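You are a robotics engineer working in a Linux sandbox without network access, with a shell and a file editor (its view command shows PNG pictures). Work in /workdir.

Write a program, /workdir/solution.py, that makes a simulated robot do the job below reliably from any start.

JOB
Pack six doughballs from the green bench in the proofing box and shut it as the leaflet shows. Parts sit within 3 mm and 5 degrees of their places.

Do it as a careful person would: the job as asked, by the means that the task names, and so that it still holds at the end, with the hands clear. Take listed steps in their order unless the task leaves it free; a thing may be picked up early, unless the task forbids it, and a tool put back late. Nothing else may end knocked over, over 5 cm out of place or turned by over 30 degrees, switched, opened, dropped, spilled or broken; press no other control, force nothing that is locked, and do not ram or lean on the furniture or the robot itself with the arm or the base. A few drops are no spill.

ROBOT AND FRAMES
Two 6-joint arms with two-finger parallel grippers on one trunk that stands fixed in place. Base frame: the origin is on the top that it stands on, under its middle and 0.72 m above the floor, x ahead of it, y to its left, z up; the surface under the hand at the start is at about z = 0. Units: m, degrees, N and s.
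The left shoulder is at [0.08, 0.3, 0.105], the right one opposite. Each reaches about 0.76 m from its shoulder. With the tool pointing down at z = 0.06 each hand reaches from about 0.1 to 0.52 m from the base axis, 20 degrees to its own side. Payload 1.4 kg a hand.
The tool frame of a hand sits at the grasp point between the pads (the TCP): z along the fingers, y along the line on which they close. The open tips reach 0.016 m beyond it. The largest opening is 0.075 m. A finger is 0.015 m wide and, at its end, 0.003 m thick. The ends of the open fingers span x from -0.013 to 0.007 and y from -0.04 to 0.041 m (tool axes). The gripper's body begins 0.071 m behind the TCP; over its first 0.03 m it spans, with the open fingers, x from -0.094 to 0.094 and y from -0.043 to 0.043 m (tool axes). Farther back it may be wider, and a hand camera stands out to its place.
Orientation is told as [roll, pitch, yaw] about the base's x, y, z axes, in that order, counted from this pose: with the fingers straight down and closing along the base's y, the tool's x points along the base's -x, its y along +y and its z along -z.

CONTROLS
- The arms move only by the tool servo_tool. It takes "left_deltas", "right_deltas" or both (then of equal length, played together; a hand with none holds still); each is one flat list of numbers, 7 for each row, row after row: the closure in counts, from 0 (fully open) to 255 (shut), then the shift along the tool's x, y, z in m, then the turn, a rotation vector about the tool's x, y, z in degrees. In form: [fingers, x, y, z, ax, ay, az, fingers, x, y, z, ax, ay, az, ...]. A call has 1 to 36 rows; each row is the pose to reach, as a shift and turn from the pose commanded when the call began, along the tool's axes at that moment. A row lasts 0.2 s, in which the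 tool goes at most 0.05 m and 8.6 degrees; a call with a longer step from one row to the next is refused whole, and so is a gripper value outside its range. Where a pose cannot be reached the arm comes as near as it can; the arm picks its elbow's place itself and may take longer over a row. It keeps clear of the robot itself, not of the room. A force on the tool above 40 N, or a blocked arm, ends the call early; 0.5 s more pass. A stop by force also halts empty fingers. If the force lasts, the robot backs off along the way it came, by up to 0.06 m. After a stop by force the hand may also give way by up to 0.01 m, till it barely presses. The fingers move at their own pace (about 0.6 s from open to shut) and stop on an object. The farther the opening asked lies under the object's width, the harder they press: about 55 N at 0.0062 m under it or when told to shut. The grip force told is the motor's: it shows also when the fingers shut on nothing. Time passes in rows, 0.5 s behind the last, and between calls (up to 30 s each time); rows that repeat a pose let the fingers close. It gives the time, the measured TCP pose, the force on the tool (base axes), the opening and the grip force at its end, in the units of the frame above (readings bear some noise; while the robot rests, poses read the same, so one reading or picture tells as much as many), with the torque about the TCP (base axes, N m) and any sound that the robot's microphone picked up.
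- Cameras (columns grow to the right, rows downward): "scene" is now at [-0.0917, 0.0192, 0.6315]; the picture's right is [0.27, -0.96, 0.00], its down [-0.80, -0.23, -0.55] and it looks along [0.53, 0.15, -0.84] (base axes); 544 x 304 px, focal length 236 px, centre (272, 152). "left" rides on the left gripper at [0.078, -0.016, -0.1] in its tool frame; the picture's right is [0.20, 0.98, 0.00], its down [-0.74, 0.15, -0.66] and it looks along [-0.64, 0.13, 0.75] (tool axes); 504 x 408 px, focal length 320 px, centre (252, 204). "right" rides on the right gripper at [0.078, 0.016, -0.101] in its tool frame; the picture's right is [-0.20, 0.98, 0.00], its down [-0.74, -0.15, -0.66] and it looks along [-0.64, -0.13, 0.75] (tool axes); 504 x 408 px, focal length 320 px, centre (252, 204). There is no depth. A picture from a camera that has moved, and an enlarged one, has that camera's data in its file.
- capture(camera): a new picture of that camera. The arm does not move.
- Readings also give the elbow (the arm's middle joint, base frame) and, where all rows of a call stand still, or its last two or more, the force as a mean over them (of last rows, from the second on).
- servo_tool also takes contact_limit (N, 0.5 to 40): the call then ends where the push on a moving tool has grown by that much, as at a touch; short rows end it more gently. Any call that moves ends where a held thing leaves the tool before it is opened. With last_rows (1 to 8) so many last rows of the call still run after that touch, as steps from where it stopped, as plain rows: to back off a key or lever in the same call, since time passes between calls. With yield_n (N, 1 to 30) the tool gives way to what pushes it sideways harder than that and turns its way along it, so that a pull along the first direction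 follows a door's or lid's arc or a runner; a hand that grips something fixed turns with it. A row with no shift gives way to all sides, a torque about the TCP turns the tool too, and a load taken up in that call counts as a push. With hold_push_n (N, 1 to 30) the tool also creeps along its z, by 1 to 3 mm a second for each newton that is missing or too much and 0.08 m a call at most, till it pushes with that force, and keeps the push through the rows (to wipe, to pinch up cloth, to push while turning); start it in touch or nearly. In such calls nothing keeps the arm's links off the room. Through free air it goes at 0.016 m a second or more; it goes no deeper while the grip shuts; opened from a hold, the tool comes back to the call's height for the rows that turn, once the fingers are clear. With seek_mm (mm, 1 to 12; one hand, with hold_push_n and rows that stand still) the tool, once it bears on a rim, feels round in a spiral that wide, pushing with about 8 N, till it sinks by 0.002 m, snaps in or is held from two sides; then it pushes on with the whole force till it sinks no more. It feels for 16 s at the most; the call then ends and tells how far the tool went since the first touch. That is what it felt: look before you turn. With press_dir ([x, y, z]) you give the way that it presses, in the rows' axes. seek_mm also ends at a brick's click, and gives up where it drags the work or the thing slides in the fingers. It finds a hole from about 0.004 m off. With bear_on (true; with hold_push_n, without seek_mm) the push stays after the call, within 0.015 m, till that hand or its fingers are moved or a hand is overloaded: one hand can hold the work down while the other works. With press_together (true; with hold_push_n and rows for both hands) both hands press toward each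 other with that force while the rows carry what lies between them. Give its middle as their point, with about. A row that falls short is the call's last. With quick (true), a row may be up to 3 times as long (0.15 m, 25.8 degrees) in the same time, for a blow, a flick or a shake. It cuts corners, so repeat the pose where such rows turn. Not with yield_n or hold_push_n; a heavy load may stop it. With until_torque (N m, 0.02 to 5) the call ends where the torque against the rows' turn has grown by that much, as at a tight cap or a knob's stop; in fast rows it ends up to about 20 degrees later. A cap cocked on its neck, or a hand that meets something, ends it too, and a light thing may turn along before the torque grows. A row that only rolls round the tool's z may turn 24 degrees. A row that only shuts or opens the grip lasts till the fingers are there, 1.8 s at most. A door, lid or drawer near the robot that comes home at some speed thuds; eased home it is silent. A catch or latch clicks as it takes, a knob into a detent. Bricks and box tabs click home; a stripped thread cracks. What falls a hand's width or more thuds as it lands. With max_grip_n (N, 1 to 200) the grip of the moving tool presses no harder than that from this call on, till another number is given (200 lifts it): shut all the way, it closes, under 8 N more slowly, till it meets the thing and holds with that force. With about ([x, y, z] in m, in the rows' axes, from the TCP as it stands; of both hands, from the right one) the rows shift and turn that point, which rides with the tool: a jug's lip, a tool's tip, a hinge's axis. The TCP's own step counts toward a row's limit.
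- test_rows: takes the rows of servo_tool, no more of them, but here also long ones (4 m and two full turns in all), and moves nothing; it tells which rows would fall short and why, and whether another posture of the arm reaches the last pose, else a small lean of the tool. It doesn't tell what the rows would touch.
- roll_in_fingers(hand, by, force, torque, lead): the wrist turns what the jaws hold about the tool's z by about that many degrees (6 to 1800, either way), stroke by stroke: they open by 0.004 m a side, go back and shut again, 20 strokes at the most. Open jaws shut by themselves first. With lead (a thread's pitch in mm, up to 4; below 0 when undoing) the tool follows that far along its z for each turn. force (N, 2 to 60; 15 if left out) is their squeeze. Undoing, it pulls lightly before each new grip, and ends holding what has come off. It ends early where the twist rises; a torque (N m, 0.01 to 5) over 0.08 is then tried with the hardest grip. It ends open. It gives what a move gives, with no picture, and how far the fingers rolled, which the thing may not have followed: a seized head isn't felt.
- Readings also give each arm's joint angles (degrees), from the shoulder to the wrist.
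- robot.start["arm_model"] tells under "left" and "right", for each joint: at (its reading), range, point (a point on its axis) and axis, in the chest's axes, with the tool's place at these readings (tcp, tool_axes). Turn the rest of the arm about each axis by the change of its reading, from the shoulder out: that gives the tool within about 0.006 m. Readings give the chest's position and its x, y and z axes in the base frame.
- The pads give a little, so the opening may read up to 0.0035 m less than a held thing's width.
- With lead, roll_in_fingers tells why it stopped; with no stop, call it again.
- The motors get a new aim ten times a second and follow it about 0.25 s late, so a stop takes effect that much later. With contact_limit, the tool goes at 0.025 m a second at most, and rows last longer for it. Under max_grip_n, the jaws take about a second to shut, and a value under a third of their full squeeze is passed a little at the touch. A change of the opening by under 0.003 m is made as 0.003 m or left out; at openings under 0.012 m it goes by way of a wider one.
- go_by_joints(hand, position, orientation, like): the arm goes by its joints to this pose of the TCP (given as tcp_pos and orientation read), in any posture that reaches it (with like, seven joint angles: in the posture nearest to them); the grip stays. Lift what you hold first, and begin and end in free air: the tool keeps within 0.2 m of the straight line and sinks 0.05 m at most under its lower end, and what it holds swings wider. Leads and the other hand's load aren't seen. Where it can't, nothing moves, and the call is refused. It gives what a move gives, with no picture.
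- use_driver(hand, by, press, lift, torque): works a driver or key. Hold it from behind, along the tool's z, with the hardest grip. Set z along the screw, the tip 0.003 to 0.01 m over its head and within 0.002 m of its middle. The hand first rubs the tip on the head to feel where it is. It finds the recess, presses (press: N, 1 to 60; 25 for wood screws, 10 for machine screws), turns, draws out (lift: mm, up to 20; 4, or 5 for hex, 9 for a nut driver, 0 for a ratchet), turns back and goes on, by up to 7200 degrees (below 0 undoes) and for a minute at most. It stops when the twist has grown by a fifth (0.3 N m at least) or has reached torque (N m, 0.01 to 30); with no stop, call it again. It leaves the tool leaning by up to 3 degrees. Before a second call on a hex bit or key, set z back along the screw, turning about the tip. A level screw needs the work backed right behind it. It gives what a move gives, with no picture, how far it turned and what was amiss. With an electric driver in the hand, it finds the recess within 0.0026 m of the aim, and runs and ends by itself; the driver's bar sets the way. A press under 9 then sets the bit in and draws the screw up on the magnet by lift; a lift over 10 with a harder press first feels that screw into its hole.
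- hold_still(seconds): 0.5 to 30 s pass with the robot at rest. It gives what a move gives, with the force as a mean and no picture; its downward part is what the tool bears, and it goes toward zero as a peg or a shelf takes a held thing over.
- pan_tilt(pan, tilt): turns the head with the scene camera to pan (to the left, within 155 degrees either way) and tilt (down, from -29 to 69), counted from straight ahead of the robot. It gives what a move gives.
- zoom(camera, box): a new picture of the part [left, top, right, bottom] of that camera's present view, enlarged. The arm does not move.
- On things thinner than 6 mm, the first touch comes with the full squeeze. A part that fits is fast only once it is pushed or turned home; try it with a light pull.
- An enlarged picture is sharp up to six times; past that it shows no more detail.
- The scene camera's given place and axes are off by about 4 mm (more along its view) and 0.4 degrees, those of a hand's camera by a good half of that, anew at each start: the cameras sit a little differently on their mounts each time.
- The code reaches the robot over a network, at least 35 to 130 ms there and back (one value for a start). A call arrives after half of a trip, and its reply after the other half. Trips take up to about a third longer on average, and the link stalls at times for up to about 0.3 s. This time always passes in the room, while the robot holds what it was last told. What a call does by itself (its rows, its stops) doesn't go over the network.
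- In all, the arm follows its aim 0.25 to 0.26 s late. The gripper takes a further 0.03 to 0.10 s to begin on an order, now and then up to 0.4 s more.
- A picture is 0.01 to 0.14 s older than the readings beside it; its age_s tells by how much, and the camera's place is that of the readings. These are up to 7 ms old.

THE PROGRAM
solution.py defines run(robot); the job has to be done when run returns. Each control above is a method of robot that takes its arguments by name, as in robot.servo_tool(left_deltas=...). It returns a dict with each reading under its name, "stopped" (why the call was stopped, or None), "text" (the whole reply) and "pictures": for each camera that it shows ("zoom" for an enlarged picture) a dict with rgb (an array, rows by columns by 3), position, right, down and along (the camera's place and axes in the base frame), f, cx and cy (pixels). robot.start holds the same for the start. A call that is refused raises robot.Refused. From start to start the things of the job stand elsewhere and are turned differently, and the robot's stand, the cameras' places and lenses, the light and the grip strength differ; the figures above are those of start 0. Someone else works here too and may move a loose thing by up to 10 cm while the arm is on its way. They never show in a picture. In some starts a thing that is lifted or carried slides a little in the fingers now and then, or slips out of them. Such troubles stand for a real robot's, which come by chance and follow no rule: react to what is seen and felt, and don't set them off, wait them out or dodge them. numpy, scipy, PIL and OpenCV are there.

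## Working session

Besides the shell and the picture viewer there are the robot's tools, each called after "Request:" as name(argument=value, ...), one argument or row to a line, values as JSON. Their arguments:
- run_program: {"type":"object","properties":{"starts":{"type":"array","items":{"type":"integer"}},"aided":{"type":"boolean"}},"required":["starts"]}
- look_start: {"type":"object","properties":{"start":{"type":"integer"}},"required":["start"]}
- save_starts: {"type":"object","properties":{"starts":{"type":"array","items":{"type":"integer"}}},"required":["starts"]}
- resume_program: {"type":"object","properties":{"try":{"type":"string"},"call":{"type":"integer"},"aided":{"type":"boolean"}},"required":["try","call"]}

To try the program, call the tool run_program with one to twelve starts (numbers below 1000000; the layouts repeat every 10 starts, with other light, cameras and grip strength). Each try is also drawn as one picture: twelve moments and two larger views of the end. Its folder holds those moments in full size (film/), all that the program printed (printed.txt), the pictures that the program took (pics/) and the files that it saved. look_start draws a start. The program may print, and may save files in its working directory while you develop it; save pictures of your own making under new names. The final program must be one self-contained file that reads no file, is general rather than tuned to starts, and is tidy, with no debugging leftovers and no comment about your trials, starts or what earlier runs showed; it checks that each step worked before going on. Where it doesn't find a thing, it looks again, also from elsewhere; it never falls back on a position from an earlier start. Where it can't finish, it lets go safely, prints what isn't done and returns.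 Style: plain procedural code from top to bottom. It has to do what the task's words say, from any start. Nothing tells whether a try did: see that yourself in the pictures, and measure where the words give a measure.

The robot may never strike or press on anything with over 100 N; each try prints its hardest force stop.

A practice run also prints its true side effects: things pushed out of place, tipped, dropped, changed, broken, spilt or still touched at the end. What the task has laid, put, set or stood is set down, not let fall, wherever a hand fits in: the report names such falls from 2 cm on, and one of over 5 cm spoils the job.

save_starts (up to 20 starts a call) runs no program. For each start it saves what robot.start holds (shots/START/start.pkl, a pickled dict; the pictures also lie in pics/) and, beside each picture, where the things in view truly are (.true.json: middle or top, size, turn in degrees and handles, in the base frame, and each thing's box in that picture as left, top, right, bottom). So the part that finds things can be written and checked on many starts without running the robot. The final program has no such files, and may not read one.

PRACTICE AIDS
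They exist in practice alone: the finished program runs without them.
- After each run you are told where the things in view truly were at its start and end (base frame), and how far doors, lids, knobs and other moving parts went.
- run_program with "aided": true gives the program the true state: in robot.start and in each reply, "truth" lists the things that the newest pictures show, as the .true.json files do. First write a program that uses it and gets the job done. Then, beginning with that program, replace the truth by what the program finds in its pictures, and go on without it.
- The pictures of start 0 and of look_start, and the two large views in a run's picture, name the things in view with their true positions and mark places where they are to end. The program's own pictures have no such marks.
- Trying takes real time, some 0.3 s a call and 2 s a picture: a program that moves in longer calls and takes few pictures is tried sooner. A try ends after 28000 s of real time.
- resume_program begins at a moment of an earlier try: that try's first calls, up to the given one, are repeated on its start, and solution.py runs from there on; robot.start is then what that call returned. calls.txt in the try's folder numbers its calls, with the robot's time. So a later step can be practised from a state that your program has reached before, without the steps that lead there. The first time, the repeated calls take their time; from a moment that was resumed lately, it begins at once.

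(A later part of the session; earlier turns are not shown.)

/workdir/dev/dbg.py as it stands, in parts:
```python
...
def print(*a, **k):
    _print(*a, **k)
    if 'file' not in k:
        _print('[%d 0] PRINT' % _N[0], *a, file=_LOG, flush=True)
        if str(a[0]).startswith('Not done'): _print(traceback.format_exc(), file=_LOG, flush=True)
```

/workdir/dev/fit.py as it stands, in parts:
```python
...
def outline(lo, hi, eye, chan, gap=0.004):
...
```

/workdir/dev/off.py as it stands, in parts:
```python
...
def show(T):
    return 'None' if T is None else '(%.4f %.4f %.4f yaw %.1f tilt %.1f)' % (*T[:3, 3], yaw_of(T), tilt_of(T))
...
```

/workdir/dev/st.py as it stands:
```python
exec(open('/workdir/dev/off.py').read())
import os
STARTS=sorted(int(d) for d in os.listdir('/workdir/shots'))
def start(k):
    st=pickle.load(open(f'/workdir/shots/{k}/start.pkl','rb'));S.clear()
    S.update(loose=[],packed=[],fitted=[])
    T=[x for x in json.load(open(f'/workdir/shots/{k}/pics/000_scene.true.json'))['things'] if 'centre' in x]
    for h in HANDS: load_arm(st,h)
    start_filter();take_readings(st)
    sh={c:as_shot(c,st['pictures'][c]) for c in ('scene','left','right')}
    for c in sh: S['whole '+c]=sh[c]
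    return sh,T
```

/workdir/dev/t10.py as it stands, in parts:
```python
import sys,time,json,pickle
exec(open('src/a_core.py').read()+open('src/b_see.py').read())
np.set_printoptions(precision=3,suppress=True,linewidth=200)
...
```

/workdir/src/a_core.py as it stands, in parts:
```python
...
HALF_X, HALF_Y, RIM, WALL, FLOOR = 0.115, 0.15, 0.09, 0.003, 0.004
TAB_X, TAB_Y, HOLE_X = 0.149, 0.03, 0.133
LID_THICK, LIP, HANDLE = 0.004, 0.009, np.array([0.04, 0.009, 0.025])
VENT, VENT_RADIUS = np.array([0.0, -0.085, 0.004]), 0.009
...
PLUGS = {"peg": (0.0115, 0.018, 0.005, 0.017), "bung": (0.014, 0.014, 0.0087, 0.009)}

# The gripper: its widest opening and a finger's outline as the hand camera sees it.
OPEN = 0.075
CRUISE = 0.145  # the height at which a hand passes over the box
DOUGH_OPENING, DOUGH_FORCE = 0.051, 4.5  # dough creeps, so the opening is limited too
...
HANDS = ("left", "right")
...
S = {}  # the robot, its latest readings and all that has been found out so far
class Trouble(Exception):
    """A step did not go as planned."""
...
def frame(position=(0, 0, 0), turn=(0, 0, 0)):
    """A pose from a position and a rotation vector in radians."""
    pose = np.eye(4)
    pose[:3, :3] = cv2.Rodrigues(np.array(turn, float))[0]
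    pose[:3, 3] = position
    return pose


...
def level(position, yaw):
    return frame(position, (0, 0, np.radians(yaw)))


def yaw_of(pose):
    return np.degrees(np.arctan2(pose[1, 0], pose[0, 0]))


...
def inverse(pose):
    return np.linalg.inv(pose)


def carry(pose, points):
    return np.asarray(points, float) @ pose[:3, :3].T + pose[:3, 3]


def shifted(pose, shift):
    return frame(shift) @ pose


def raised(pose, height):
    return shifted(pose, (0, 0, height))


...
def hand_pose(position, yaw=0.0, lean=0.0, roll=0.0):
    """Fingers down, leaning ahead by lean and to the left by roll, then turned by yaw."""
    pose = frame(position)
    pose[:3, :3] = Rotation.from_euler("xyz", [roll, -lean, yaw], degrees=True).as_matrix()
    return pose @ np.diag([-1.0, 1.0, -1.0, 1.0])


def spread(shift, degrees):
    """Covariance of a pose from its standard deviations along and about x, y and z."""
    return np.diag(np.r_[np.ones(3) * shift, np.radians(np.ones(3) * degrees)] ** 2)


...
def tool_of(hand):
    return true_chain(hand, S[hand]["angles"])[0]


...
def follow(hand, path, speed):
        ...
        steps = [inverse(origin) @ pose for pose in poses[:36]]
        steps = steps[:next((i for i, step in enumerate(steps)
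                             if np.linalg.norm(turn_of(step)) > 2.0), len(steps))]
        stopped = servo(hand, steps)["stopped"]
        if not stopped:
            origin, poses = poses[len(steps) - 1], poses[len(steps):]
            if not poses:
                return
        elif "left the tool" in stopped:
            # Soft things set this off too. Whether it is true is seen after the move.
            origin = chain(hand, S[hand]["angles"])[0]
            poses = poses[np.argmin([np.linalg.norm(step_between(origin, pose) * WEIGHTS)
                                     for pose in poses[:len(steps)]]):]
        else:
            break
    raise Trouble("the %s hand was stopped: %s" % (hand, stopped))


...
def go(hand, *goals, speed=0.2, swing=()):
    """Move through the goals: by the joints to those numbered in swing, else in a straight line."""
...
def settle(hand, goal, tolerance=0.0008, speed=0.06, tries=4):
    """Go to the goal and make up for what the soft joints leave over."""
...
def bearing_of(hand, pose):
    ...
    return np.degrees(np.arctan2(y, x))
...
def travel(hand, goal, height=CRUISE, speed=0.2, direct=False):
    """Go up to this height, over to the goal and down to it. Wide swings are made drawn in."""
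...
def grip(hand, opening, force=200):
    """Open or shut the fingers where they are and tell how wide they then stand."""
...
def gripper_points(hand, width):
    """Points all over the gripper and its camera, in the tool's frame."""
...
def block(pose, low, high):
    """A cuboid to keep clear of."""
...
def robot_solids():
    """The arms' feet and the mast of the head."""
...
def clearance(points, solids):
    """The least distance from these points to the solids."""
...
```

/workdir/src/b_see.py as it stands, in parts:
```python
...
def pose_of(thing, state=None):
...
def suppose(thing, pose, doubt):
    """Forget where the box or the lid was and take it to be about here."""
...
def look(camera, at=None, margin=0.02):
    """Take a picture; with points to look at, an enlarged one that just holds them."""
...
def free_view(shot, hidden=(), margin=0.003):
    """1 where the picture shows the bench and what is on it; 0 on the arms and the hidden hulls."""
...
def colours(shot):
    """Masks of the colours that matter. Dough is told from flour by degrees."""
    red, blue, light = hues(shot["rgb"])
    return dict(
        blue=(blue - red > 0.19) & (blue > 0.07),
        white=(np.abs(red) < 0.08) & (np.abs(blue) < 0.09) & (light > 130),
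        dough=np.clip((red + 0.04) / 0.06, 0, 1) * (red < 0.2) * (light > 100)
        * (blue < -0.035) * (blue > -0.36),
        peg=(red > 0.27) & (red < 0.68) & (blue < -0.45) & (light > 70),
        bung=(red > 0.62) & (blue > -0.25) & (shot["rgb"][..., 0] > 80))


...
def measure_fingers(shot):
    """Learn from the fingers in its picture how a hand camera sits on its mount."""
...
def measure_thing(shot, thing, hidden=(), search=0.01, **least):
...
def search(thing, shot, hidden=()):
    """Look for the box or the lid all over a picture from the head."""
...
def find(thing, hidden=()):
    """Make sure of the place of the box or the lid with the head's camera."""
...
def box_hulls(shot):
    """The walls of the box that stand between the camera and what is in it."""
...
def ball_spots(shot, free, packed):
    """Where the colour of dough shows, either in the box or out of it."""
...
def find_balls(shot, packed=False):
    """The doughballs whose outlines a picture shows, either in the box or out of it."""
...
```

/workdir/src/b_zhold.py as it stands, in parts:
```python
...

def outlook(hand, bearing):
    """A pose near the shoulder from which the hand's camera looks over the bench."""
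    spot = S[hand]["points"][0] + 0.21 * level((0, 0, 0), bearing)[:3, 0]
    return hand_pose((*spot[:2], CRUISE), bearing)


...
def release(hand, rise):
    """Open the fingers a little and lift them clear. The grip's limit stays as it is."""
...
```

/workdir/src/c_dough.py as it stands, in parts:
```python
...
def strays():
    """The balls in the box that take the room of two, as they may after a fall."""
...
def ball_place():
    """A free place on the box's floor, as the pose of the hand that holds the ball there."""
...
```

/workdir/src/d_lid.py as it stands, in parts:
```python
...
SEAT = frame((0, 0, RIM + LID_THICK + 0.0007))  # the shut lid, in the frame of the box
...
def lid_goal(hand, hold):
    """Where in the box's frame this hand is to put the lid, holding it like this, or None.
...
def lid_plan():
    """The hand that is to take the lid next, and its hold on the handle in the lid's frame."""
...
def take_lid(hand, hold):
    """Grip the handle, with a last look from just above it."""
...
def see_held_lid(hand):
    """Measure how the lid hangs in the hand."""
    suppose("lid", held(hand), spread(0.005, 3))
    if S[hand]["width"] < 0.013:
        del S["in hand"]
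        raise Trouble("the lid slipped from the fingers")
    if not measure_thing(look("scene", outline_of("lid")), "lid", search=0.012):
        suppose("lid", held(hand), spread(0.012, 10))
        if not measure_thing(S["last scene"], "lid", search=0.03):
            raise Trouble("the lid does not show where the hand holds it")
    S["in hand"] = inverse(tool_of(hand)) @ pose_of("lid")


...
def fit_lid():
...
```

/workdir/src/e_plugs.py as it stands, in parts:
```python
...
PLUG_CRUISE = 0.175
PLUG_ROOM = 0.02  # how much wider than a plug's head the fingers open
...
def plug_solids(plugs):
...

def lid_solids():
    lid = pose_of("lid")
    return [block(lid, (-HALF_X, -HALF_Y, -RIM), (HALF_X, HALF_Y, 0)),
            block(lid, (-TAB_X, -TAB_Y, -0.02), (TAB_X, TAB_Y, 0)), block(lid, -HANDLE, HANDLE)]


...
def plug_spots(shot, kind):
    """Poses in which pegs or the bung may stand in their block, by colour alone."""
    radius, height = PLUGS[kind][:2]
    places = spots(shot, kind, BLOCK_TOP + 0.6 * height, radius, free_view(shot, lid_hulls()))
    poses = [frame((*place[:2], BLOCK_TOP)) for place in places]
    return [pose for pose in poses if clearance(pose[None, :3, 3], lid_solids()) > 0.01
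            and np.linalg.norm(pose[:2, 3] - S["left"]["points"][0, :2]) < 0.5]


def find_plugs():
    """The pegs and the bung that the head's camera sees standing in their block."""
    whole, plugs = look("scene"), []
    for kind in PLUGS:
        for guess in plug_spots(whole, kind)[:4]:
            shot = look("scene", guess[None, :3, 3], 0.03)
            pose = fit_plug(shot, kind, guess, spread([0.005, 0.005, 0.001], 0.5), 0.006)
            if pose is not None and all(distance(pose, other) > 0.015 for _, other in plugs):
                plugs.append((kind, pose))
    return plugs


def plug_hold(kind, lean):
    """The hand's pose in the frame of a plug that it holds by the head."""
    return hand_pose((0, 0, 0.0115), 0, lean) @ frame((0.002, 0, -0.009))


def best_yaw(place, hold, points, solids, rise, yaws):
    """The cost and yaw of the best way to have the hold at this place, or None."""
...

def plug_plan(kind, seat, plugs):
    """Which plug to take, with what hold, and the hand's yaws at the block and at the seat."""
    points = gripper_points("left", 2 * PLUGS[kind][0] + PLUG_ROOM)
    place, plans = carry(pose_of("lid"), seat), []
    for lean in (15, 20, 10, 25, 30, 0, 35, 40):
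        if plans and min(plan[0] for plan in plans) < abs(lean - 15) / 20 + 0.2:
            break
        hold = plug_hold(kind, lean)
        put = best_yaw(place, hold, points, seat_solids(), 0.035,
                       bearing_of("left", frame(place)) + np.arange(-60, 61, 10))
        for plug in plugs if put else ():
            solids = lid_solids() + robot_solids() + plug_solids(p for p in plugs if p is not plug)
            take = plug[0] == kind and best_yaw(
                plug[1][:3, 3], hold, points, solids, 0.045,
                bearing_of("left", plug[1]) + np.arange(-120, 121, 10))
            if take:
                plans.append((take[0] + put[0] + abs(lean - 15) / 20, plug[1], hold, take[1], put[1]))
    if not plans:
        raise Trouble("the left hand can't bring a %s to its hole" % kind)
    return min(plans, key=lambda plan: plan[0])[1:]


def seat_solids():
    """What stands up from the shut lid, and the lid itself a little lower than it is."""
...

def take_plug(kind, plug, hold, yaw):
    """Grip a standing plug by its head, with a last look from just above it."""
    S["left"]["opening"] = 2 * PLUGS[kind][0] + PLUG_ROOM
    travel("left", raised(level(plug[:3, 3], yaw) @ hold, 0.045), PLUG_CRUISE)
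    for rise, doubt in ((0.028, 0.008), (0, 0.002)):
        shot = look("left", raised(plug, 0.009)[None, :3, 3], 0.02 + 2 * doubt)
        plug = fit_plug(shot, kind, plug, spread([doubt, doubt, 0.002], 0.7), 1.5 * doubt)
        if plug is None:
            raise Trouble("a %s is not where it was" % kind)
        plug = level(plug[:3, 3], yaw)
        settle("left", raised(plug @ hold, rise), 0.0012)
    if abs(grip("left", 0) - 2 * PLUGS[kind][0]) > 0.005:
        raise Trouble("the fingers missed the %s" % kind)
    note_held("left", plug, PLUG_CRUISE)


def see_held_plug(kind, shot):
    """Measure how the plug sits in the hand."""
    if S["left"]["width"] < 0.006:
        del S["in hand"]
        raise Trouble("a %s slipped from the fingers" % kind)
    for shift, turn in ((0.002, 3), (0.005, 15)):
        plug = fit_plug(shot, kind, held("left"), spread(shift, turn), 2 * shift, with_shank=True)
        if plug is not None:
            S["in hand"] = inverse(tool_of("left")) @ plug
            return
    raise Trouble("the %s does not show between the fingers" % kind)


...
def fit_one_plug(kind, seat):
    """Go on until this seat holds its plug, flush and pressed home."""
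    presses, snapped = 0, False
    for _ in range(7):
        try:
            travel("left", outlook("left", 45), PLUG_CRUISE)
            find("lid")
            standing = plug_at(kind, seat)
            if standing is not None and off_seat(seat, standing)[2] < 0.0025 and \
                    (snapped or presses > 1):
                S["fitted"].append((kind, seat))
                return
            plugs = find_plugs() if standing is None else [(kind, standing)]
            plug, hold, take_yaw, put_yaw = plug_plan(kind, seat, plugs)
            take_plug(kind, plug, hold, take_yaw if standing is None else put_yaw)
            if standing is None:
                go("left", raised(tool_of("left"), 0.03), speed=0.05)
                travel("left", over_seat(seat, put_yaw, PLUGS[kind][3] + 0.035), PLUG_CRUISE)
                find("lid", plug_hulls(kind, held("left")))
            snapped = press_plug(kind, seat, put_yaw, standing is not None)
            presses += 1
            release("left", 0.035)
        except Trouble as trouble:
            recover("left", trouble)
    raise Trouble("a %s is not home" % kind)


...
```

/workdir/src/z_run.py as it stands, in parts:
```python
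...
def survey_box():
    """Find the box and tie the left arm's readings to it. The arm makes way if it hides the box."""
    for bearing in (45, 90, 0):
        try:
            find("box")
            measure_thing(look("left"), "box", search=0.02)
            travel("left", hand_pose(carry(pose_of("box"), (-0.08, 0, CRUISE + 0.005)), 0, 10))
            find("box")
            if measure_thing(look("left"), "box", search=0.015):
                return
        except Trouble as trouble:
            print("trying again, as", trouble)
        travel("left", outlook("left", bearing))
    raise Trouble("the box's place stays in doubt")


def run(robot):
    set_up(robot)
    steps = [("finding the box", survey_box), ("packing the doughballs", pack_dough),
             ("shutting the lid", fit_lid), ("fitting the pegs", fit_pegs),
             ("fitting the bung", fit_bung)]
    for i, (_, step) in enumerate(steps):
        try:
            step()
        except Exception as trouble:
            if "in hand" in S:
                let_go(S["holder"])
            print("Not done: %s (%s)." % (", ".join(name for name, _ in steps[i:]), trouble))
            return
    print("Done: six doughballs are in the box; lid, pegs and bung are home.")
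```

```bash
cd /workdir; python3 - <<'E'
p='src/b_see.py'; s=open(p).read()
s=s.replace('''peg=(red > 0.27) & (red < 0.68) & (blue < -0.45) & (light > 70),
        bung=(red > 0.62) & (blue > -0.25) & (shot["rgb"][..., 0] > 80))''','''peg=(red - blue > 0.68) & (blue < -0.3) & (light > 55),
        bung=(red > 0.52) & (blue > -0.25) & (shot["rgb"][..., 0] > 80))''')
open(p,'w').write(s)
E
nproc; cat > dev/t36.py <<'E'
exec(open('/workdir/dev/st.py').read())
from multiprocessing import Pool
cv2.setNumThreads(1)
def one(k):
    sh,T=start(k); s=sh['scene']; out=[]
    g=lambda n:[t for t in T if t['name']==n]
    for thing,name in (('box','proofing box'),('lid','proofing box lid')):
        t=g(name)[0]
        if not search(thing,s): out.append(thing+' not found'); continue
        e=np.linalg.norm(pose_of(thing)[:2,3]-t['centre'][:2]); dy=(yaw_of(pose_of(thing))-t['yaw'])%180-90
        if e>0.012 or abs(dy)>2.5: out.append(f'{thing} off {e:.3f} {dy:.1f}')
    for kind,name in (('peg','locking peg'),('bung','vent bung')):
        P=plug_spots(s,kind); tr=np.array([t['centre'][:2] for t in g(name)])
        hit=[[i for i,p in enumerate(P) if np.linalg.norm(p[:2,3]-c)<0.012] for c in tr]
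        if not all(hit) or len(P)>len(tr): out.append(f'{kind} {hit} of {len(P)} {[p[:2,3].round(2).tolist() for p in P[len(tr):]]}')
    tr=np.array([t['centre'][:2] for t in g('doughball')])
    B=find_balls(s); good=sum(np.linalg.norm(tr-b[:2,3],axis=1).min()<0.02 for b in B)
    if good<2 or len(B)>good: out.append(f'balls {good} of {len(B)} {[b[:2,3].round(2).tolist() for b in B if np.linalg.norm(tr-b[:2,3],axis=1).min()>=0.02]}')
    if ball_spots(s,free_view(s,box_hulls(s)),True): out.append('false packed')
    for h in HANDS:
        if not measure_fingers(sh[h]): out.append(h+' fingers')
    if not measure_thing(sh['left'],'box',search=0.02): out.append('left box')
    if not measure_thing(sh['right'],'lid',search=0.02): out.append('right lid')
    return k,out
if __name__=='__main__':
    with Pool(8) as p:
        for k,o in p.imap(one,STARTS):
            if o: print(k,o)
E
time OMP_NUM_THREADS=1 OPENBLAS_NUM_THREADS=1 python3 dev/t36.py
```

```text
2
0 ['balls 3 of 4 [[0.29, 0.35]]']
1 ['balls 3 of 4 [[0.3, 0.36]]']
2 ['balls 3 of 4 [[0.32, 0.37]]']
3 ['balls 3 of 4 [[0.29, 0.35]]']
5 ['balls 3 of 4 [[0.29, 0.36]]']
6 ['balls 3 of 4 [[0.29, 0.36]]']
9 ['left box']
10 ['balls 3 of 4 [[0.31, 0.35]]']
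11 ['balls 3 of 4 [[0.29, 0.35]]']
12 ['balls 2 of 3 [[0.28, 0.35]]']
15 ['balls 3 of 4 [[0.29, 0.36]]']
17 ['balls 2 of 4 [[0.29, 0.38], [0.48, 0.43]]']
19 ['balls 3 of 4 [[0.3, 0.35]]']
1000 ['balls 3 of 4 [[0.3, 0.35]]']
1001 ['balls 3 of 4 [[0.29, 0.36]]']
1005 ['balls 3 of 4 [[0.31, 0.38]]']
1008 ['balls 3 of 4 [[0.29, 0.35]]']
1011 ['balls 3 of 4 [[0.31, 0.37]]']
1012 ['balls 3 of 4 [[0.32, 0.37]]']
1013 ['balls 3 of 4 [[0.33, 0.36]]']
1014 ['balls 3 of 5 [[0.32, 0.37], [0.45, 0.37]]']
1015 ['lid off 0.013 0.1', 'balls 4 of 5 [[0.48, 0.45]]']
1016 ['balls 3 of 4 [[0.33, 0.38]]']
1019 ['balls 3 of 4 [[0.29, 0.36]]', 'left box']
1020 ['balls 3 of 4 [[0.29, 0.35]]']
1021 ['balls 3 of 4 [[0.29, 0.36]]']
1024 ['balls 3 of 4 [[0.45, 0.36]]']
1025 ['balls 3 of 4 [[0.28, 0.36]]']
1026 ['balls 3 of 4 [[0.3, 0.36]]']
1028 ['balls 3 of 4 [[0.33, 0.37]]']
1029 ['left box']
1030 ['balls 3 of 4 [[0.29, 0.35]]']
1031 ['balls 3 of 4 [[0.28, 0.35]]']
1032 ['balls 3 of 4 [[0.29, 0.35]]']
1033 ['balls 3 of 4 [[0.3, 0.36]]']
1035 ['balls 4 of 5 [[0.43, -0.43]]']
1036 ['balls 3 of 4 [[0.29, 0.36]]']
1038 ['balls 3 of 4 [[0.29, 0.35]]']
1039 ['balls 3 of 4 [[0.29, 0.34]]']
1040 ['balls 3 of 4 [[0.3, 0.35]]']
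1041 ['box not found', 'peg [[], []] of 0 []', 'balls 1 of 2 [[0.49, -0.49]]', 'left box']
1042 ['box off 0.012 0.2', 'peg [[], []] of 2 []', 'balls 2 of 3 [[0.32, 0.36]]']
1045 ['balls 3 of 5 [[0.55, 0.87], [0.3, 0.37]]']
1047 ['balls 3 of 4 [[0.47, 0.43]]']
1048 ['balls 3 of 4 [[0.29, 0.36]]']
1050 ['balls 3 of 4 [[0.29, 0.35]]']
1051 ['balls 3 of 4 [[0.29, 0.37]]']
1052 ['balls 3 of 4 [[0.32, 0.36]]']
1053 ['balls 3 of 4 [[0.3, 0.35]]']
1054 ['balls 2 of 4 [[0.3, 0.36], [0.45, 0.37]]']
1055 ['balls 3 of 4 [[0.48, 0.44]]']
1056 ['balls 3 of 4 [[0.29, 0.36]]']
1058 ['balls 3 of 4 [[0.29, 0.36]]']
1059 ['left box']
1061 ['balls 3 of 4 [[0.29, 0.36]]']
1063 ['balls 3 of 4 [[0.48, 0.43]]']
1068 ['balls 3 of 4 [[0.28, 0.35]]']
1069 ['balls 3 of 4 [[0.32, 0.37]]', 'left box']
1070 ['balls 3 of 4 [[0.3, 0.36]]']
1075 ['balls 3 of 5 [[0.29, 0.36], [0.48, 0.44]]']
1078 ['balls 3 of 4 [[0.3, 0.36]]']
1079 ['balls 3 of 4 [[0.3, 0.36]]']
1082 ['balls 3 of 4 [[0.29, 0.36]]']
1083 ['balls 3 of 4 [[0.29, 0.36]]']
1085 ['balls 3 of 4 [[0.29, 0.36]]']
1087 ['balls 2 of 4 [[0.29, 0.36], [0.48, 0.45]]']
1088 ['balls 3 of 4 [[0.29, 0.35]]']
1090 ['balls 3 of 4 [[0.3, 0.35]]']
1091 ['balls 3 of 4 [[0.3, 0.37]]']
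1092 ['balls 3 of 4 [[0.33, 0.37]]']
1093 ['balls 3 of 4 [[0.29, 0.36]]']
1094 ['peg [[], [0]] of 2 []', 'balls 3 of 4 [[0.44, 0.37]]']
1095 ['balls 3 of 4 [[0.29, 0.37]]']
1096 ['balls 3 of 4 [[0.29, 0.36]]']
1097 ['balls 3 of 4 [[0.29, 0.34]]']
1098 ['balls 3 of 4 [[0.29, 0.35]]']
1099 ['balls 3 of 4 [[0.29, 0.36]]']
1100 ['balls 3 of 4 [[0.29, 0.36]]']
1101 ['balls 3 of 4 [[0.29, 0.36]]']
1103 ['balls 3 of 4 [[0.29, 0.35]]']
1104 ['balls 3 of 4 [[0.29, 0.35]]']
1105 ['balls 3 of 4 [[0.33, 0.38]]']
1106 ['balls 3 of 4 [[0.28, 0.36]]']
1107 ['balls 3 of 4 [[0.48, 0.43]]']
1109 ['left box']
1110 ['balls 3 of 4 [[0.29, 0.34]]']
1112 ['balls 3 of 4 [[0.33, 0.37]]']
1113 ['balls 3 of 4 [[0.32, 0.37]]']
1114 ['balls 3 of 4 [[0.33, 0.37]]']
1116 ['balls 3 of 4 [[0.29, 0.36]]']
1117 ['balls 3 of 4 [[0.33, 0.36]]']
1118 ['balls 3 of 4 [[0.29, 0.36]]']
1121 ['balls 3 of 5 [[0.55, 0.87], [0.29, 0.35]]']
1122 ['balls 2 of 3 [[0.32, 0.37]]']
1124 ['balls 3 of 4 [[0.32, 0.36]]']
1125 ['balls 3 of 4 [[0.32, 0.39]]']
1128 ['balls 3 of 4 [[0.29, 0.36]]']
1129 ['left box']
1130 ['balls 3 of 4 [[0.3, 0.36]]']
1133 ['balls 3 of 4 [[0.3, 0.35]]']
1136 ['balls 3 of 4 [[0.29, 0.36]]']
1138 ['balls 3 of 4 [[0.29, 0.35]]']
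1139 ['left box']
1140 ['balls 3 of 4 [[0.29, 0.35]]']
1141 ['balls 3 of 4 [[0.29, 0.35]]']
1142 ['balls 3 of 4 [[0.32, 0.37]]']
1143 ['balls 3 of 5 [[0.54, 0.86], [0.29, 0.35]]']
1144 ['balls 4 of 5 [[0.45, 0.37]]']
1145 ['balls 3 of 4 [[0.28, 0.36]]']
1148 ['balls 2 of 3 [[0.29, 0.35]]']
1149 ['left box']
1150 ['balls 3 of 4 [[0.29, 0.35]]']
1152 ['balls 3 of 4 [[0.45, 0.37]]']
1153 ['balls 3 of 4 [[0.33, 0.36]]']
1157 ['balls 3 of 4 [[0.32, 0.36]]']
1158 ['balls 3 of 4 [[0.29, 0.36]]']
real	1m13.007s
user	2m21.772s
sys	0m2.003s
```

```bash
cd /workdir; cat > dev/t37.py <<'E'
exec(open('/workdir/dev/st.py').read())
from multiprocessing import Pool
cv2.setNumThreads(1)
def can_come_down(hand,pose): return True
def rect(c,yaw,hx,hy): return ((float(c[0]),float(c[1])),(2*hx,2*hy),float(yaw))
def hit(a,b): return cv2.rotatedRectangleIntersection(*[((r[0][0]*1e3,r[0][1]*1e3),(r[1][0]*1e3,r[1][1]*1e3),r[2]) for r in (a,b)])[0]>0
def one(a):
    k,what,d=a
    sh,T=start(k); g=lambda n:[t for t in T if t['name']==n]
    off=lambda n:np.array(d)*(n==what)
    b=g('proofing box')[0]; bx=np.array(b['centre'][:2])+off('box'); by=b['yaw']+90
    l=g('proofing box lid')[0]; lx=np.array(l['centre'][:2])+off('lid'); ly=l['yaw']+90
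    p=g('peg block')[0]; px=np.array(p['centre'][:2])+off('block')
    R={'box':rect(bx,by,.149,.15),'lid':rect(lx,ly,.149,.15),'block':rect(px,p['yaw']+90,.095,.02),'balls':rect((.258,.511),0,.08,.15),'leaf':rect(g('proofing leaflet')[0]['centre'],0,.09,.21),'foot':rect((.08,.3),0,.05,.06),'footr':rect((.08,-.3),0,.05,.06),'edge':rect((.72,0),0,.1,1)}
    R2=dict(R,box=rect(bx,by,.115,.15),lid=rect(lx,ly,.115,.15))
    if any(hit(R2[what],R2[o]) for o in R if o!=what): return a,'.'
    suppose('box',level((*bx,0),by),spread(1,1)); res=''
    if what=='box':
        S['in hand']=frame((0,0,0.001))@inverse(hand_pose((0,0,0)))
        try:
            for i in range(6):
                pose=ball_place(); S['packed'].append(inverse(pose_of('box'))@pose@S['in hand'])
            if strays(): res+='s'
        except Trouble: res+='D'
    if what!='block':
        suppose('lid',level((*lx,.013),ly),spread(1,1))
        try:
            for i in range(3):
                hand,hold=lid_plan(); suppose('lid',pose_of('box')@lid_goal(hand,hold),spread(1,1))
                if hand=='left': break
            else: res+='l'
        except Trouble: res+='L'
    if what!='lid':
        suppose('lid',pose_of('box')@SEAT,spread(1,1))
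        plugs=[('peg' if 'peg' in t['name'] else 'bung',frame((*(t['centre'][:2]+off('block')),.026))) for t in T if t['name'] in('locking peg','vent bung')]
        for c,kind,seat in (('F','peg',np.array([HOLE_X,0,0])),('N','peg',np.array([-HOLE_X,0,0])),('B','bung',VENT)):
            try:
                q=plug_plan(kind,seat,plugs)[0]; plugs=[x for x in plugs if x[1] is not q]; S['fitted'].append((kind,seat))
            except Trouble: res+=c
    return a,res or 'ok'
if __name__=='__main__':
    D=[(r*np.cos(t),r*np.sin(t)) for r in (0.063,0.1) for t in np.radians(np.arange(0,360,40)+200)]
    for what in sys.argv[1:]:
      print(what,' '.join('%+.0f%+.0f'%(100*x,100*y) for x,y in D))
      with Pool(2) as p:
        for k in range(10):
            print(k,' '.join('%-4s'%r for a,r in p.map(one,[(k,what,d) for d in D])),flush=True)
E
time OMP_NUM_THREADS=1 OPENBLAS_NUM_THREADS=1 timeout 570 python3 dev/t37.py lid box
```

```text
lid -6-2 -3-5 +1-6 +5-4 +6-0 +5+4 +1+6 -3+5 -6+2 -9-3 -5-9 +2-10 +8-6 +10-0 +8+6 +2+10 -5+9 -9+3
0 ok   ok   ok   ok   ok   .    .    .    ok   ok   ok   ok   ok   ok   .    .    .    ok  
1 ok   ok   ok   ok   ok   .    .    .    .    ok   ok   ok   ok   .    .    .    .    .   
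2 ok   ok   ok   ok   ok   .    .    .    ok   ok   ok   ok   ok   .    .    .    .    ok  
3 ok   ok   ok   ok   ok   .    .    .    ok   ok   ok   ok   ok   ok   .    .    .    .   
4 ok   ok   ok   ok   ok   ok   .    .    ok   .    ok   ok   ok   ok   .    .    .    ok  
5 ok   ok   ok   ok   ok   ok   .    ok   ok   ok   ok   ok   .    .    .    .    .    ok  
6 ok   ok   ok   ok   ok   .    .    .    ok   ok   ok   ok   ok   ok   .    .    .    .   
7 ok   ok   ok   ok   ok   ok   ok   ok   ok   .    ok   ok   ok   ok   ok   .    .    .   
8 ok   ok   ok   ok   ok   .    .    .    ok   .    ok   ok   ok   ok   .    .    .    .   
9 ok   ok   ok   ok   .    ok   .    ok   ok   ok   ok   ok   .    .    .    .    .    ok  
box -6-2 -3-5 +1-6 +5-4 +6-0 +5+4 +1+6 -3+5 -6+2 -9-3 -5-9 +2-10 +8-6 +10-0 +8+6 +2+10 -5+9 -9+3
0 ok   .    .    .    ok   .    .    .    ok   .    .    .    .    .    .    .    .    N   
1 ok   .    .    .    ok   .    .    .    ok   .    .    .    .    F    .    .    .    N   
2 ok   .    .    .    ok   .    .    .    N    .    .    .    .    ok   .    .    .    .   
3 ok   .    .    .    ok   .    .    .    ok   .    .    .    .    .    .    .    .    N   
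4 ok   .    .    ok   ok   .    .    .    ok   .    .    .    .    F    .    .    .    .   
5 ok   ok   .    ok   ok   .    .    .    N    .    .    .    .    F    .    .    .    .   
6 N    .    .    .    ok   .    .    .    N    .    .    .    .    F    .    .    .    .   
7 .    ok   ok   ok   F    .    .    .    .    .    .    .    .    .    .    .    .    .   
8 ok   .    .    .    ok   .    .    .    ok   .    .    .    .    .    .    .    .    .   
9 ok   ok   .    l    ok   .    .    .    ok   .    .    .    .    .    .    .    .    .   
real	0m40.230s
user	1m10.393s
sys	0m0.824s
```

```bash
cd /workdir; for r in 017_start19 017_start20; do echo == $r; cat runs/$r/printed.txt | cut -c1-200; n=$(grep -n "lid slipped\|lid does not show" runs/$r/log.txt | head -1 | cut -d: -f1); sed -n "$((n-14)),$((n+1))p" runs/$r/log.txt | cut -c1-210; done; grep -l "slipped" runs/*/printed.txt; cat runs/029_start2[1358]/printed.txt runs/029_start32/printed.txt | cut -c1-200
```

```text
== 017_start19
trying again, as a doughball slipped from the fingers
trying again, as a doughball slipped from the fingers
trying again, as the lid slipped from the fingers
Done: six doughballs are in the box; lid, pegs and bung are home.
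[138 208.5]   servo_tool right 3  [0.4078, -0.2141, 0.0649] [1.4, -40.7, 11.6] F [-2.9, -0.7, -1.1] w 0.055 0.0  
[139 209.9]   servo_tool right 3  [0.4096, -0.2143, 0.0405] [1.4, -40.7, 11.5] F [-0.7, -0.6, 0.8] w 0.055 0.1  
[140 211.2]   servo_tool right 3 {'max_grip_n': 200} [0.409, -0.2141, 0.0394] [1.3, -40.6, 11.6] F [1.4, 0.3, 2.5] w 0.0177 53.4  {'left_mean force': [0.1, 0.0, 0.4], 'right_mean force': [1.05, 0.53, 2.21]}
[140 212.8] < take_lid None (cpu 0.4)
[141 212.8]   servo_tool right 8  [0.4018, -0.2164, 0.156] [1.2, -39.1, 11.6] F [-1.5, -0.3, -5.0] w 0.0177 53.0  
[141 214.9] > see_held_lid right
[142 214.9]    fit scene f750 lid_edges (0.4155 -0.2133 0.1294 yaw 12.1 tilt 1.8) n 228 share 0.79 step [-2.6  1.5  0.4 -0.   0.2 -0. ] sd [0.5 0.2 0.5 0.1 0.1 0.1]
[142 214.9] < see_held_lid None (cpu 0.1)
[142 214.9] > find box
[143 214.9]    fit scene f682 box_edges (0.4154 0.1599 -0.0001 yaw 3.0 tilt 0.0) n 723 share 0.91 step [ 0.1  0.  -0.  -0.  -0.  -0. ] sd [0.2 0.1 0.2 0.1 0.  0. ]
[143 214.9] < find None (cpu 0.1)
[144 214.9]   servo_tool right 23  [0.4005, -0.022, 0.1697] [2.2, -41.9, 25.2] F [0.2, -0.7, 0.6] w 0.0 41.0 stopped in row 13 (right hand): the held thing left the tool; the commanded pose is now the measured 
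[145 218.7]   servo_tool right 12  [0.3892, 0.1363, 0.1638] [2.4, -40.9, 36.4] F [-2.5, -4.0, -2.5] w 0.0 40.9  
[145 221.6] > see_held_lid right
[145 221.6] < see_held_lid RAISED Trouble('the lid slipped from the fingers')
[145 221.6] < move_lid RAISED Trouble('the lid slipped from the fingers')
== 017_start20
trying again, as the lid slipped from the fingers
Done: six doughballs are in the box; lid, pegs and bung are home.
[125 183.5]   servo_tool right 3  [0.3363, -0.1858, 0.0289] [-0.6, -35.9, 5.2] F [0.1, -1.4, 1.9] w 0.055 0.1  
[126 184.7]   servo_tool right 1  [0.338, -0.1851, 0.0287] [-0.4, -36.3, 5.0] F [1.2, 0.8, 1.1] w 0.055 0.2  
[127 185.5]   servo_tool right 3 {'max_grip_n': 200} [0.3375, -0.185, 0.0283] [-0.3, -36.4, 5.0] F [2.0, 0.8, 0.2] w 0.0176 54.8  {'left_mean force': [-0.07, -0.07, -0.19], 'right_mean force': [1.5, 0.63, 0.49]
[127 187.0] < take_lid None (cpu 0.4)
[128 187.0]   servo_tool right 8  [0.3339, -0.1861, 0.1457] [-0.9, -35.0, 5.7] F [-0.3, -1.1, -5.6] w 0.0176 54.8  
[128 189.2] > see_held_lid right
[129 189.2]    fit scene f611 lid_edges (0.3465 -0.1829 0.1297 yaw 3.0 tilt 1.7) n 224 share 0.95 step [-0.5  0.2  0.3 -0.1  0.1 -0.2] sd [0.4 0.2 0.5 0.1 0.1 0.1]
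[129 189.2] < see_held_lid None (cpu 0.1)
[129 189.2] > find box
[130 189.2]    fit scene f646 box_edges (0.4080 0.1621 -0.0001 yaw -2.5 tilt 0.0) n 771 share 0.91 step [ 0.1  0.  -0.1  0.  -0.   0. ] sd [0.2 0.1 0.2 0.1 0.  0. ]
[130 189.2] < find None (cpu 0.1)
[131 189.2]   servo_tool right 21  [0.3807, 0.0523, 0.1603] [-0.2, -38.4, 26.5] F [-0.5, -0.1, -0.7] w 0.0 42.4 stopped in row 15 (right hand): the held thing left the tool; the commanded pose is now the measur
[132 193.5]   servo_tool right 7  [0.387, 0.1304, 0.1528] [0.3, -37.0, 33.7] F [-2.7, -4.8, -2.3] w 0.0 42.2  
[132 195.5] > see_held_lid right
[132 195.5] < see_held_lid RAISED Trouble('the lid slipped from the fingers')
[132 195.5] < move_lid RAISED Trouble('the lid slipped from the fingers')
runs/008_start0/printed.txt
runs/010_start1/printed.txt
runs/016_start11/printed.txt
runs/016_start12/printed.txt
runs/017_start15/printed.txt
runs/017_start17/printed.txt
runs/017_start19/printed.txt
runs/017_start20/printed.txt
runs/029_start25/printed.txt
trying again, as the lid slipped from the fingers
```

```bash
cd /workdir; r=029_start25;n=$(grep -n "lid slipped\|lid does not show" runs/$r/log.txt | head -1 | cut -d: -f1); sed -n "$((n-5)),$((n+1))p" runs/$r/log.txt | cut -c1-210; for r in runs/01[67]* runs/029*; do echo $r $(grep -h "aimed" $r/log.txt | sed 's/.*tilt/t/; s/in hand//' | python3 -c "
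import sys,re
for l in sys.stdin: print([round(float(x),1) for x in re.findall(r'-?[\d.]+',l)],end=' ')"); done; grep -h "see_held_lid" -A1 runs/01[67]*/log.txt runs/029*/log.txt | grep "fit scene" | python3 -c "
import sys,re,numpy as np
A=[[float(x) for x in re.search(r'step \[(.*?)\]',l)[1].split()] for l in sys.stdin]
A=np.abs(A); print(len(A),np.percentile(A,[50,90,99,100],axis=0).round(1))"
```

```text
[140 208.4]    fit scene f655 box_edges (0.4019 0.1696 -0.0000 yaw -0.2 tilt 0.0) n 827 share 0.98 step [-0. -0. -0. -0. -0.  0.] sd [0.2 0.1 0.2 0.1 0.  0. ]
[140 208.4] < find None (cpu 0.1)
[141 208.4]   servo_tool right 24  [0.369, -0.1783, 0.1634] [1.5, -40.6, 21.6] F [-1.0, -1.1, -1.2] w 0.0 41.1 stopped in row 4 (right hand): the held thing left the tool; the commanded pose is now the measured
[142 209.8]   servo_tool right 22  [0.3739, 0.1497, 0.1635] [3.6, -40.3, 32.1] F [-1.8, -3.8, -3.1] w 0.0 41.3  
[142 214.8] > see_held_lid right
[142 214.8] < see_held_lid RAISED Trouble('the lid slipped from the fingers')
[142 214.8] < move_lid RAISED Trouble('the lid slipped from the fingers')
runs/016_start11 [0.8, 3.4, 0.2, 17.7] [0.9, -1.6, -0.6, 21.1] [1.1, 0.9, -0.0, 20.2]
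runs/016_start12 [0.5, 2.4, -0.2, 19.3] [0.7, -3.2, 0.3, 22.0] [0.2, -0.5, -0.0, 20.0]
runs/016_start13 [0.2, 1.1, 0.4, 21.0] [0.4, -0.2, 1.3, 20.8] [0.8, -2.3, 0.6, 22.1]
runs/016_start14
runs/017_start15 [0.6, 4.1, 1.3, 18.9] [0.7, -0.2, 1.8, 21.0] [0.2, -1.7, 1.5, 21.3]
runs/017_start16 [0.9, 3.0, 1.0, 19.4] [0.5, -0.5, 1.5, 21.3] [0.2, -0.6, 1.2, 20.7]
runs/017_start17
runs/017_start18 [0.3, 2.0, 0.0, 19.7] [2.3, -2.3, 0.6, 20.7] [0.3, 1.4, 0.4, 20.3]
runs/017_start19 [0.5, 4.6, 0.3, 18.5] [0.4, -1.3, 0.1, 21.9] [1.3, -2.6, -0.2, 21.4]
runs/017_start20 [0.8, 2.3, 1.0, 20.1] [0.7, -0.8, 1.0, 20.7] [0.2, 0.3, 0.8, 20.6]
runs/029_start21
runs/029_start22 [0.6, 3.6, 0.3, 19.2] [0.2, -4.5, 0.9, 23.7] [0.6, -0.2, 0.9, 20.9]
runs/029_start23 [0.2, 3.3, 0.1, 19.3] [0.5, -0.1, 0.2, 20.3]
runs/029_start24 [0.4, 0.9, 0.2, 20.8] [0.8, 0.7, 0.5, 20.9] [1.2, -2.3, -0.1, 21.2]
runs/029_start25
runs/029_start26 [0.3, 2.1, 0.8, 19.1]
runs/029_start27 [0.2, 3.0, 0.6, 19.3] [0.4, 0.0, 0.6, 20.1] [0.6, -1.5, 0.5, 19.7]
runs/029_start28 [0.2, 2.0, 0.9, 19.1]
runs/029_start29 [0.2, 4.9, 1.3, 19.8] [1.1, -1.5, 1.2, 22.1] [0.6, -0.1, 0.8, 22.3]
runs/029_start30 [0.2, 3.0, 0.0, 18.9] [0.0, 0.2, -0.4, 20.1] [0.1, 1.1, -0.4, 20.3]
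runs/029_start31 [1.0, 2.7, -0.2, 17.9] [0.1, -0.5, -0.2, 20.3] [0.3, 0.2, -0.7, 19.3]
runs/029_start32 [1.0, 1.8, 0.4, 19.5] [0.9, -2.4, 0.2, 21.8]
165 [[0.6 0.6 0.6 0.1 0.2 0.1]
 [2.  2.4 1.7 0.5 0.8 0.3]
 [5.2 4.8 6.8 1.4 1.5 0.5]
 [7.6 5.6 8.4 1.8 2.3 1.1]]
```

```bash
cd /workdir; python3 - <<'E'
def sub(p,a,b):
    s=open(p).read(); assert s.count(a)==1,(p,a,s.count(a)); open(p,'w').write(s.replace(a,b))
sub('src/a_core.py','''        elif "left the tool" in stopped:
''','''        elif "left the tool" in stopped and S[hand]["width"] > SHUT:
''')
sub('src/a_core.py','''# The gripper: its widest opening and a finger's outline as the hand camera sees it.
OPEN = 0.075
''','''# The gripper: its widest opening, one that means it is empty, and a finger's outline.
OPEN, SHUT = 0.075, 0.006
''')
sub('src/b_zhold.py','''        if "in hand" in S:
            source''','''        if "in hand" in S and S[hand]["width"] > SHUT:
            source''')
sub('src/b_zhold.py','''def outlook(hand, bearing):
    """A pose near the shoulder from which the hand's camera looks over the bench."""
    spot = S[hand]["points"][0] + 0.21 * level''','''def outlook(hand, bearing, radius=0.21):
    """A pose near the shoulder from which the hand's camera looks over the bench."""
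    spot = S[hand]["points"][0] + radius * level''')
sub('src/d_lid.py','''    if S[hand]["width"] < 0.013:
        del S["in hand"]
''','''    if S[hand]["width"] < SHUT:
''')
sub('src/e_plugs.py','''    if S["left"]["width"] < 0.006:
        del S["in hand"]
''','''    if S["left"]["width"] < SHUT:
''')
sub('src/e_plugs.py','''def lid_solids():
    lid = pose_of("lid")
    return [''','''def lid_solids(lid):
    return [''')
sub('src/e_plugs.py','''    return [pose for pose in poses if clearance(pose[None, :3, 3], lid_solids()) > 0.01
''','''    return [pose for pose in poses if clearance(pose[None, :3, 3], lid_solids(pose_of("lid"))) > 0.01
''')
sub('src/e_plugs.py','''def find_plugs():
    """The pegs and the bung that the head's camera sees standing in their block."""
    whole, plugs = look("scene"), []
    for kind in PLUGS:
        for guess in plug_spots(whole, kind)[:4]:
            shot = look("scene", guess[None, :3, 3], 0.03)
''','''def find_plugs(camera):
    """The pegs and the bung that this camera sees standing in their block."""
    whole, plugs = look(camera), []
    for kind in PLUGS:
        for guess in plug_spots(whole, kind)[:4]:
            shot = look(camera, guess[None, :3, 3], 0.03)
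''')
sub('src/e_plugs.py','''def plug_hold(kind, lean):''','''def search_plugs(kind):
    """Look for a plug of this kind from the head, then from the hand. Gives all that show."""
    for camera, bearing in (("scene", None), ("left", -50), ("left", -5), ("scene", 100)):
        if bearing is not None:
            travel("left", raised(outlook("left", bearing, 0.16), 0.03), PLUG_CRUISE)
        plugs = find_plugs(camera)
        if any(seen == kind for seen, _ in plugs):
            return plugs
    raise Trouble("no %s is to be seen" % kind)


def plug_hold(lean):''')
s=open('src/e_plugs.py').read()
a=s.index('def plug_plan('); b=s.index('def take_plug(')
s=s[:a]+'''def seat_solids(lid):
    """What stands up from the shut lid, and the lid itself a little lower than it is."""
    return [block(lid, (-TAB_X, -HALF_Y, -RIM), (TAB_X, HALF_Y, -0.01)), block(lid, -HANDLE, HANDLE),
            *plug_solids((kind, lid @ frame(seat)) for kind, seat in S["fitted"])]


def plug_plan(kind, seat, plugs, lid):
    """Which plug to take, with what hold, and the hand's yaws at block and seat; or None."""
    points = gripper_points("left", 2 * PLUGS[kind][0] + PLUG_ROOM)
    place, plans = carry(lid, seat), []
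    for lean in (15, 20, 10, 25, 30, 0, 35, 40):
        if plans and min(plan[0] for plan in plans) < abs(lean - 15) / 20 + 0.2:
            break
        hold = plug_hold(lean)
        put = best_yaw(place, hold, points, seat_solids(lid), 0.035,
                       bearing_of("left", frame(place)) + np.arange(-60, 61, 10))
        for plug in plugs if put else ():
            others = plug_solids(other for other in plugs if other is not plug)
            take = plug[0] == kind and best_yaw(
                plug[1][:3, 3], hold, points, lid_solids(lid) + robot_solids() + others, 0.045,
                bearing_of("left", plug[1]) + np.arange(-120, 121, 10))
            if take:
                cost = take[0] + put[0] + abs(lean - 15) / 20
                plans.append((cost, plug[1], hold, take[1], put[1]))
    return min(plans, key=lambda plan: plan[0])[1:] if plans else None


def make_room(kind, seat, plugs):
    """Slide the shut box to where the hand gets at plug and seat; if it can be, where it stood."""
    lid, heads = pose_of("lid"), np.array([pose[:3, 3] for _, pose in plugs])
    back = (S["first box"] - pose_of("box"))[:2, 3]
    for shift in (back, (0.035, 0), (-0.035, 0), (0.035, -0.04), (0.06, 0), (-0.07, 0)):
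        slid = shifted(lid, (*shift, 0))
        room = min(0.04, clearance(heads, lid_solids(lid)))
        if np.hypot(*shift) > 0.02 and clearance(heads, lid_solids(slid)) >= room and \\
                plug_plan(kind, seat, plugs, slid):
            return slide_box(shift)
    raise Trouble("the left hand can't bring a %s to its hole" % kind)


'''+s[b:]
s=s.replace('''            plugs = find_plugs() if standing is None else [(kind, standing)]
            plug, hold, take_yaw, put_yaw = plug_plan(kind, seat, plugs)
''','''            plugs = search_plugs(kind) if standing is None else [(kind, standing)]
            plan = plug_plan(kind, seat, plugs, pose_of("lid"))
            if plan is None:
                make_room(kind, seat, plugs)
                continue
            plug, hold, take_yaw, put_yaw = plan
''')
open('src/e_plugs.py','w').write(s)
s=open('src/d_lid.py').read().rstrip('\n')+'''


def slide_box(shift):
    """Slide the shut box over the bench by the lid's handle."""
    hand, hold = lid_plan()
    take_lid(hand, hold)
    del S["in hand"]
    go(hand, shifted(tool_of(hand), (*shift, -0.002)), speed=0.03)
    see_held_lid(hand)
    release(hand, 0.04)
    fit_lid()
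'''
open('src/d_lid.py','w').write(s)
sub('src/z_run.py','''            find("box")
            measure_thing(look("left"), "box", search=0.02)
''','''            find("box")
            S.setdefault("first box", pose_of("box"))
            measure_thing(look("left"), "box", search=0.02)
''')
E
cat dev/build.sh dev/x2.py dev/x3.py
```

```text
#!/bin/bash
# usage: build.sh [dev]
cd /workdir
python3 - "$@" <<'P'
import sys,glob
s='\n\n\n'.join(open(f).read().strip('\n') for f in sorted(glob.glob('src/*.py')))+'\n'
if len(sys.argv)>1:
    for extra in sys.argv[2:]: s+=open(extra).read()
    s+='\nTRACED="find search take_plug push plug_at recover release fit_one_plug lid_plan see_held_lid move_lid seat_error count_packed note_balls pick_ball place_ball ball_grasp ball_place rest let_go search_balls see_ball_in_hand find_lid search_lid lid_grasp lid_rest take_lid set_lid_down lid_error find_plugs pick_plug plug_plan aim_plug press_plug plug_error see_plug_in_hand see_lid_in_hand".split()\n'+open('dev/dbg.py').read()
open('solution.py','w').write(s)
compile(s,'solution.py','exec')
P

def pack_dough():
    travel("left", outlook("left", 45))

def restore(robot, run, n):
    import glob
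    shots = pickle.load(open(glob.glob('/workdir/runs/%s*/shots.pkl' % run)[0], 'rb'))
    S.clear(); S.update([s for s in shots if s['n'] <= n][-1]['S']); S.update(robot=robot, loose=[], packed=[], fitted=[])
    take_readings(robot.start)

def run(robot):
    restore(robot, '017_start17', 53)
    S['left']['opening'] = 0.051
    def tell():
        r = robot.capture(camera='left')
        t = tool_of('left')
        b = [x for x in r.get('truth', []) if x['name'] == 'doughball']
        b = min(b, key=lambda x: np.linalg.norm(np.array(x.get('middle', x.get('centre'))) - t[:3, 3])) if b else None
        print(S['reply']['clock'], S['left']['width'], S['reply']['left_gripper_force'], t[:3, 3], b and b.get('middle', b.get('centre')), S['reply']['stopped'], S['reply'].get('heard'))
    servo('left', [frame((0, 0, -0.008 * min(i + 1, 2) - 0.0002 * i)) for i in range(28)]); tell()
```

```bash
cd /workdir; python3 - <<'E'
def sub(p,a,b):
    s=open(p).read(); assert s.count(a)==1,(p,a,s.count(a)); open(p,'w').write(s.replace(a,b))
sub('src/d_lid.py','''    see_held_lid(hand)
    release(hand, 0.04)
    fit_lid()
''','''    release(hand, 0.04)
    for thing in ("box", "lid"):
        suppose(thing, shifted(pose_of(thing), (*shift, 0)), spread([0.005, 0.005, 0.0002], [0.03, 0.03, 2]))
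    fit_lid()
''')
sub('dev/build.sh','find_plugs pick_plug','find_plugs search_plugs make_room slide_box pick_plug')
E
cat > dev/x5.py <<'E'

# dev: first pull the empty box somewhere else by its wall, as someone else might
_survey_box = survey_box
def survey_box():
    _survey_box()
    k = int(abs(S['robot'].start['left_tcp_pos'][0]) * 1e4) 
    box = pose_of('box')
    shift = SHIFT(box)
    print('dev shift', shift)
    S['left']['opening'] = 0.03
    g = hand_pose(carry(box, (0, HALF_Y - 0.0015, RIM - 0.005)), yaw_of(box), 10)
    travel('left', raised(g, 0.05)); measure_thing(look('left'), 'box', search=0.015); box = pose_of('box')
    g = hand_pose(carry(box, (0, HALF_Y - 0.0015, RIM - 0.005)), yaw_of(box), 10)
    settle('left', g, 0.002); grip('left', 0)
    go('left', shifted(tool_of('left'), (*shift, 0.001)), speed=0.04)
    release('left', 0.05)
    travel('left', outlook('left', 45))
    find('box'); print('box now', show(pose_of('box')))
def SHIFT(box):
    return (-0.063, 0.012) if box[0, 3] < 0.404 else (0.51 - box[0, 3], -0.005)
E
dev/build.sh dev dev/x2.py dev/x5.py
```

```text
(no output)
```

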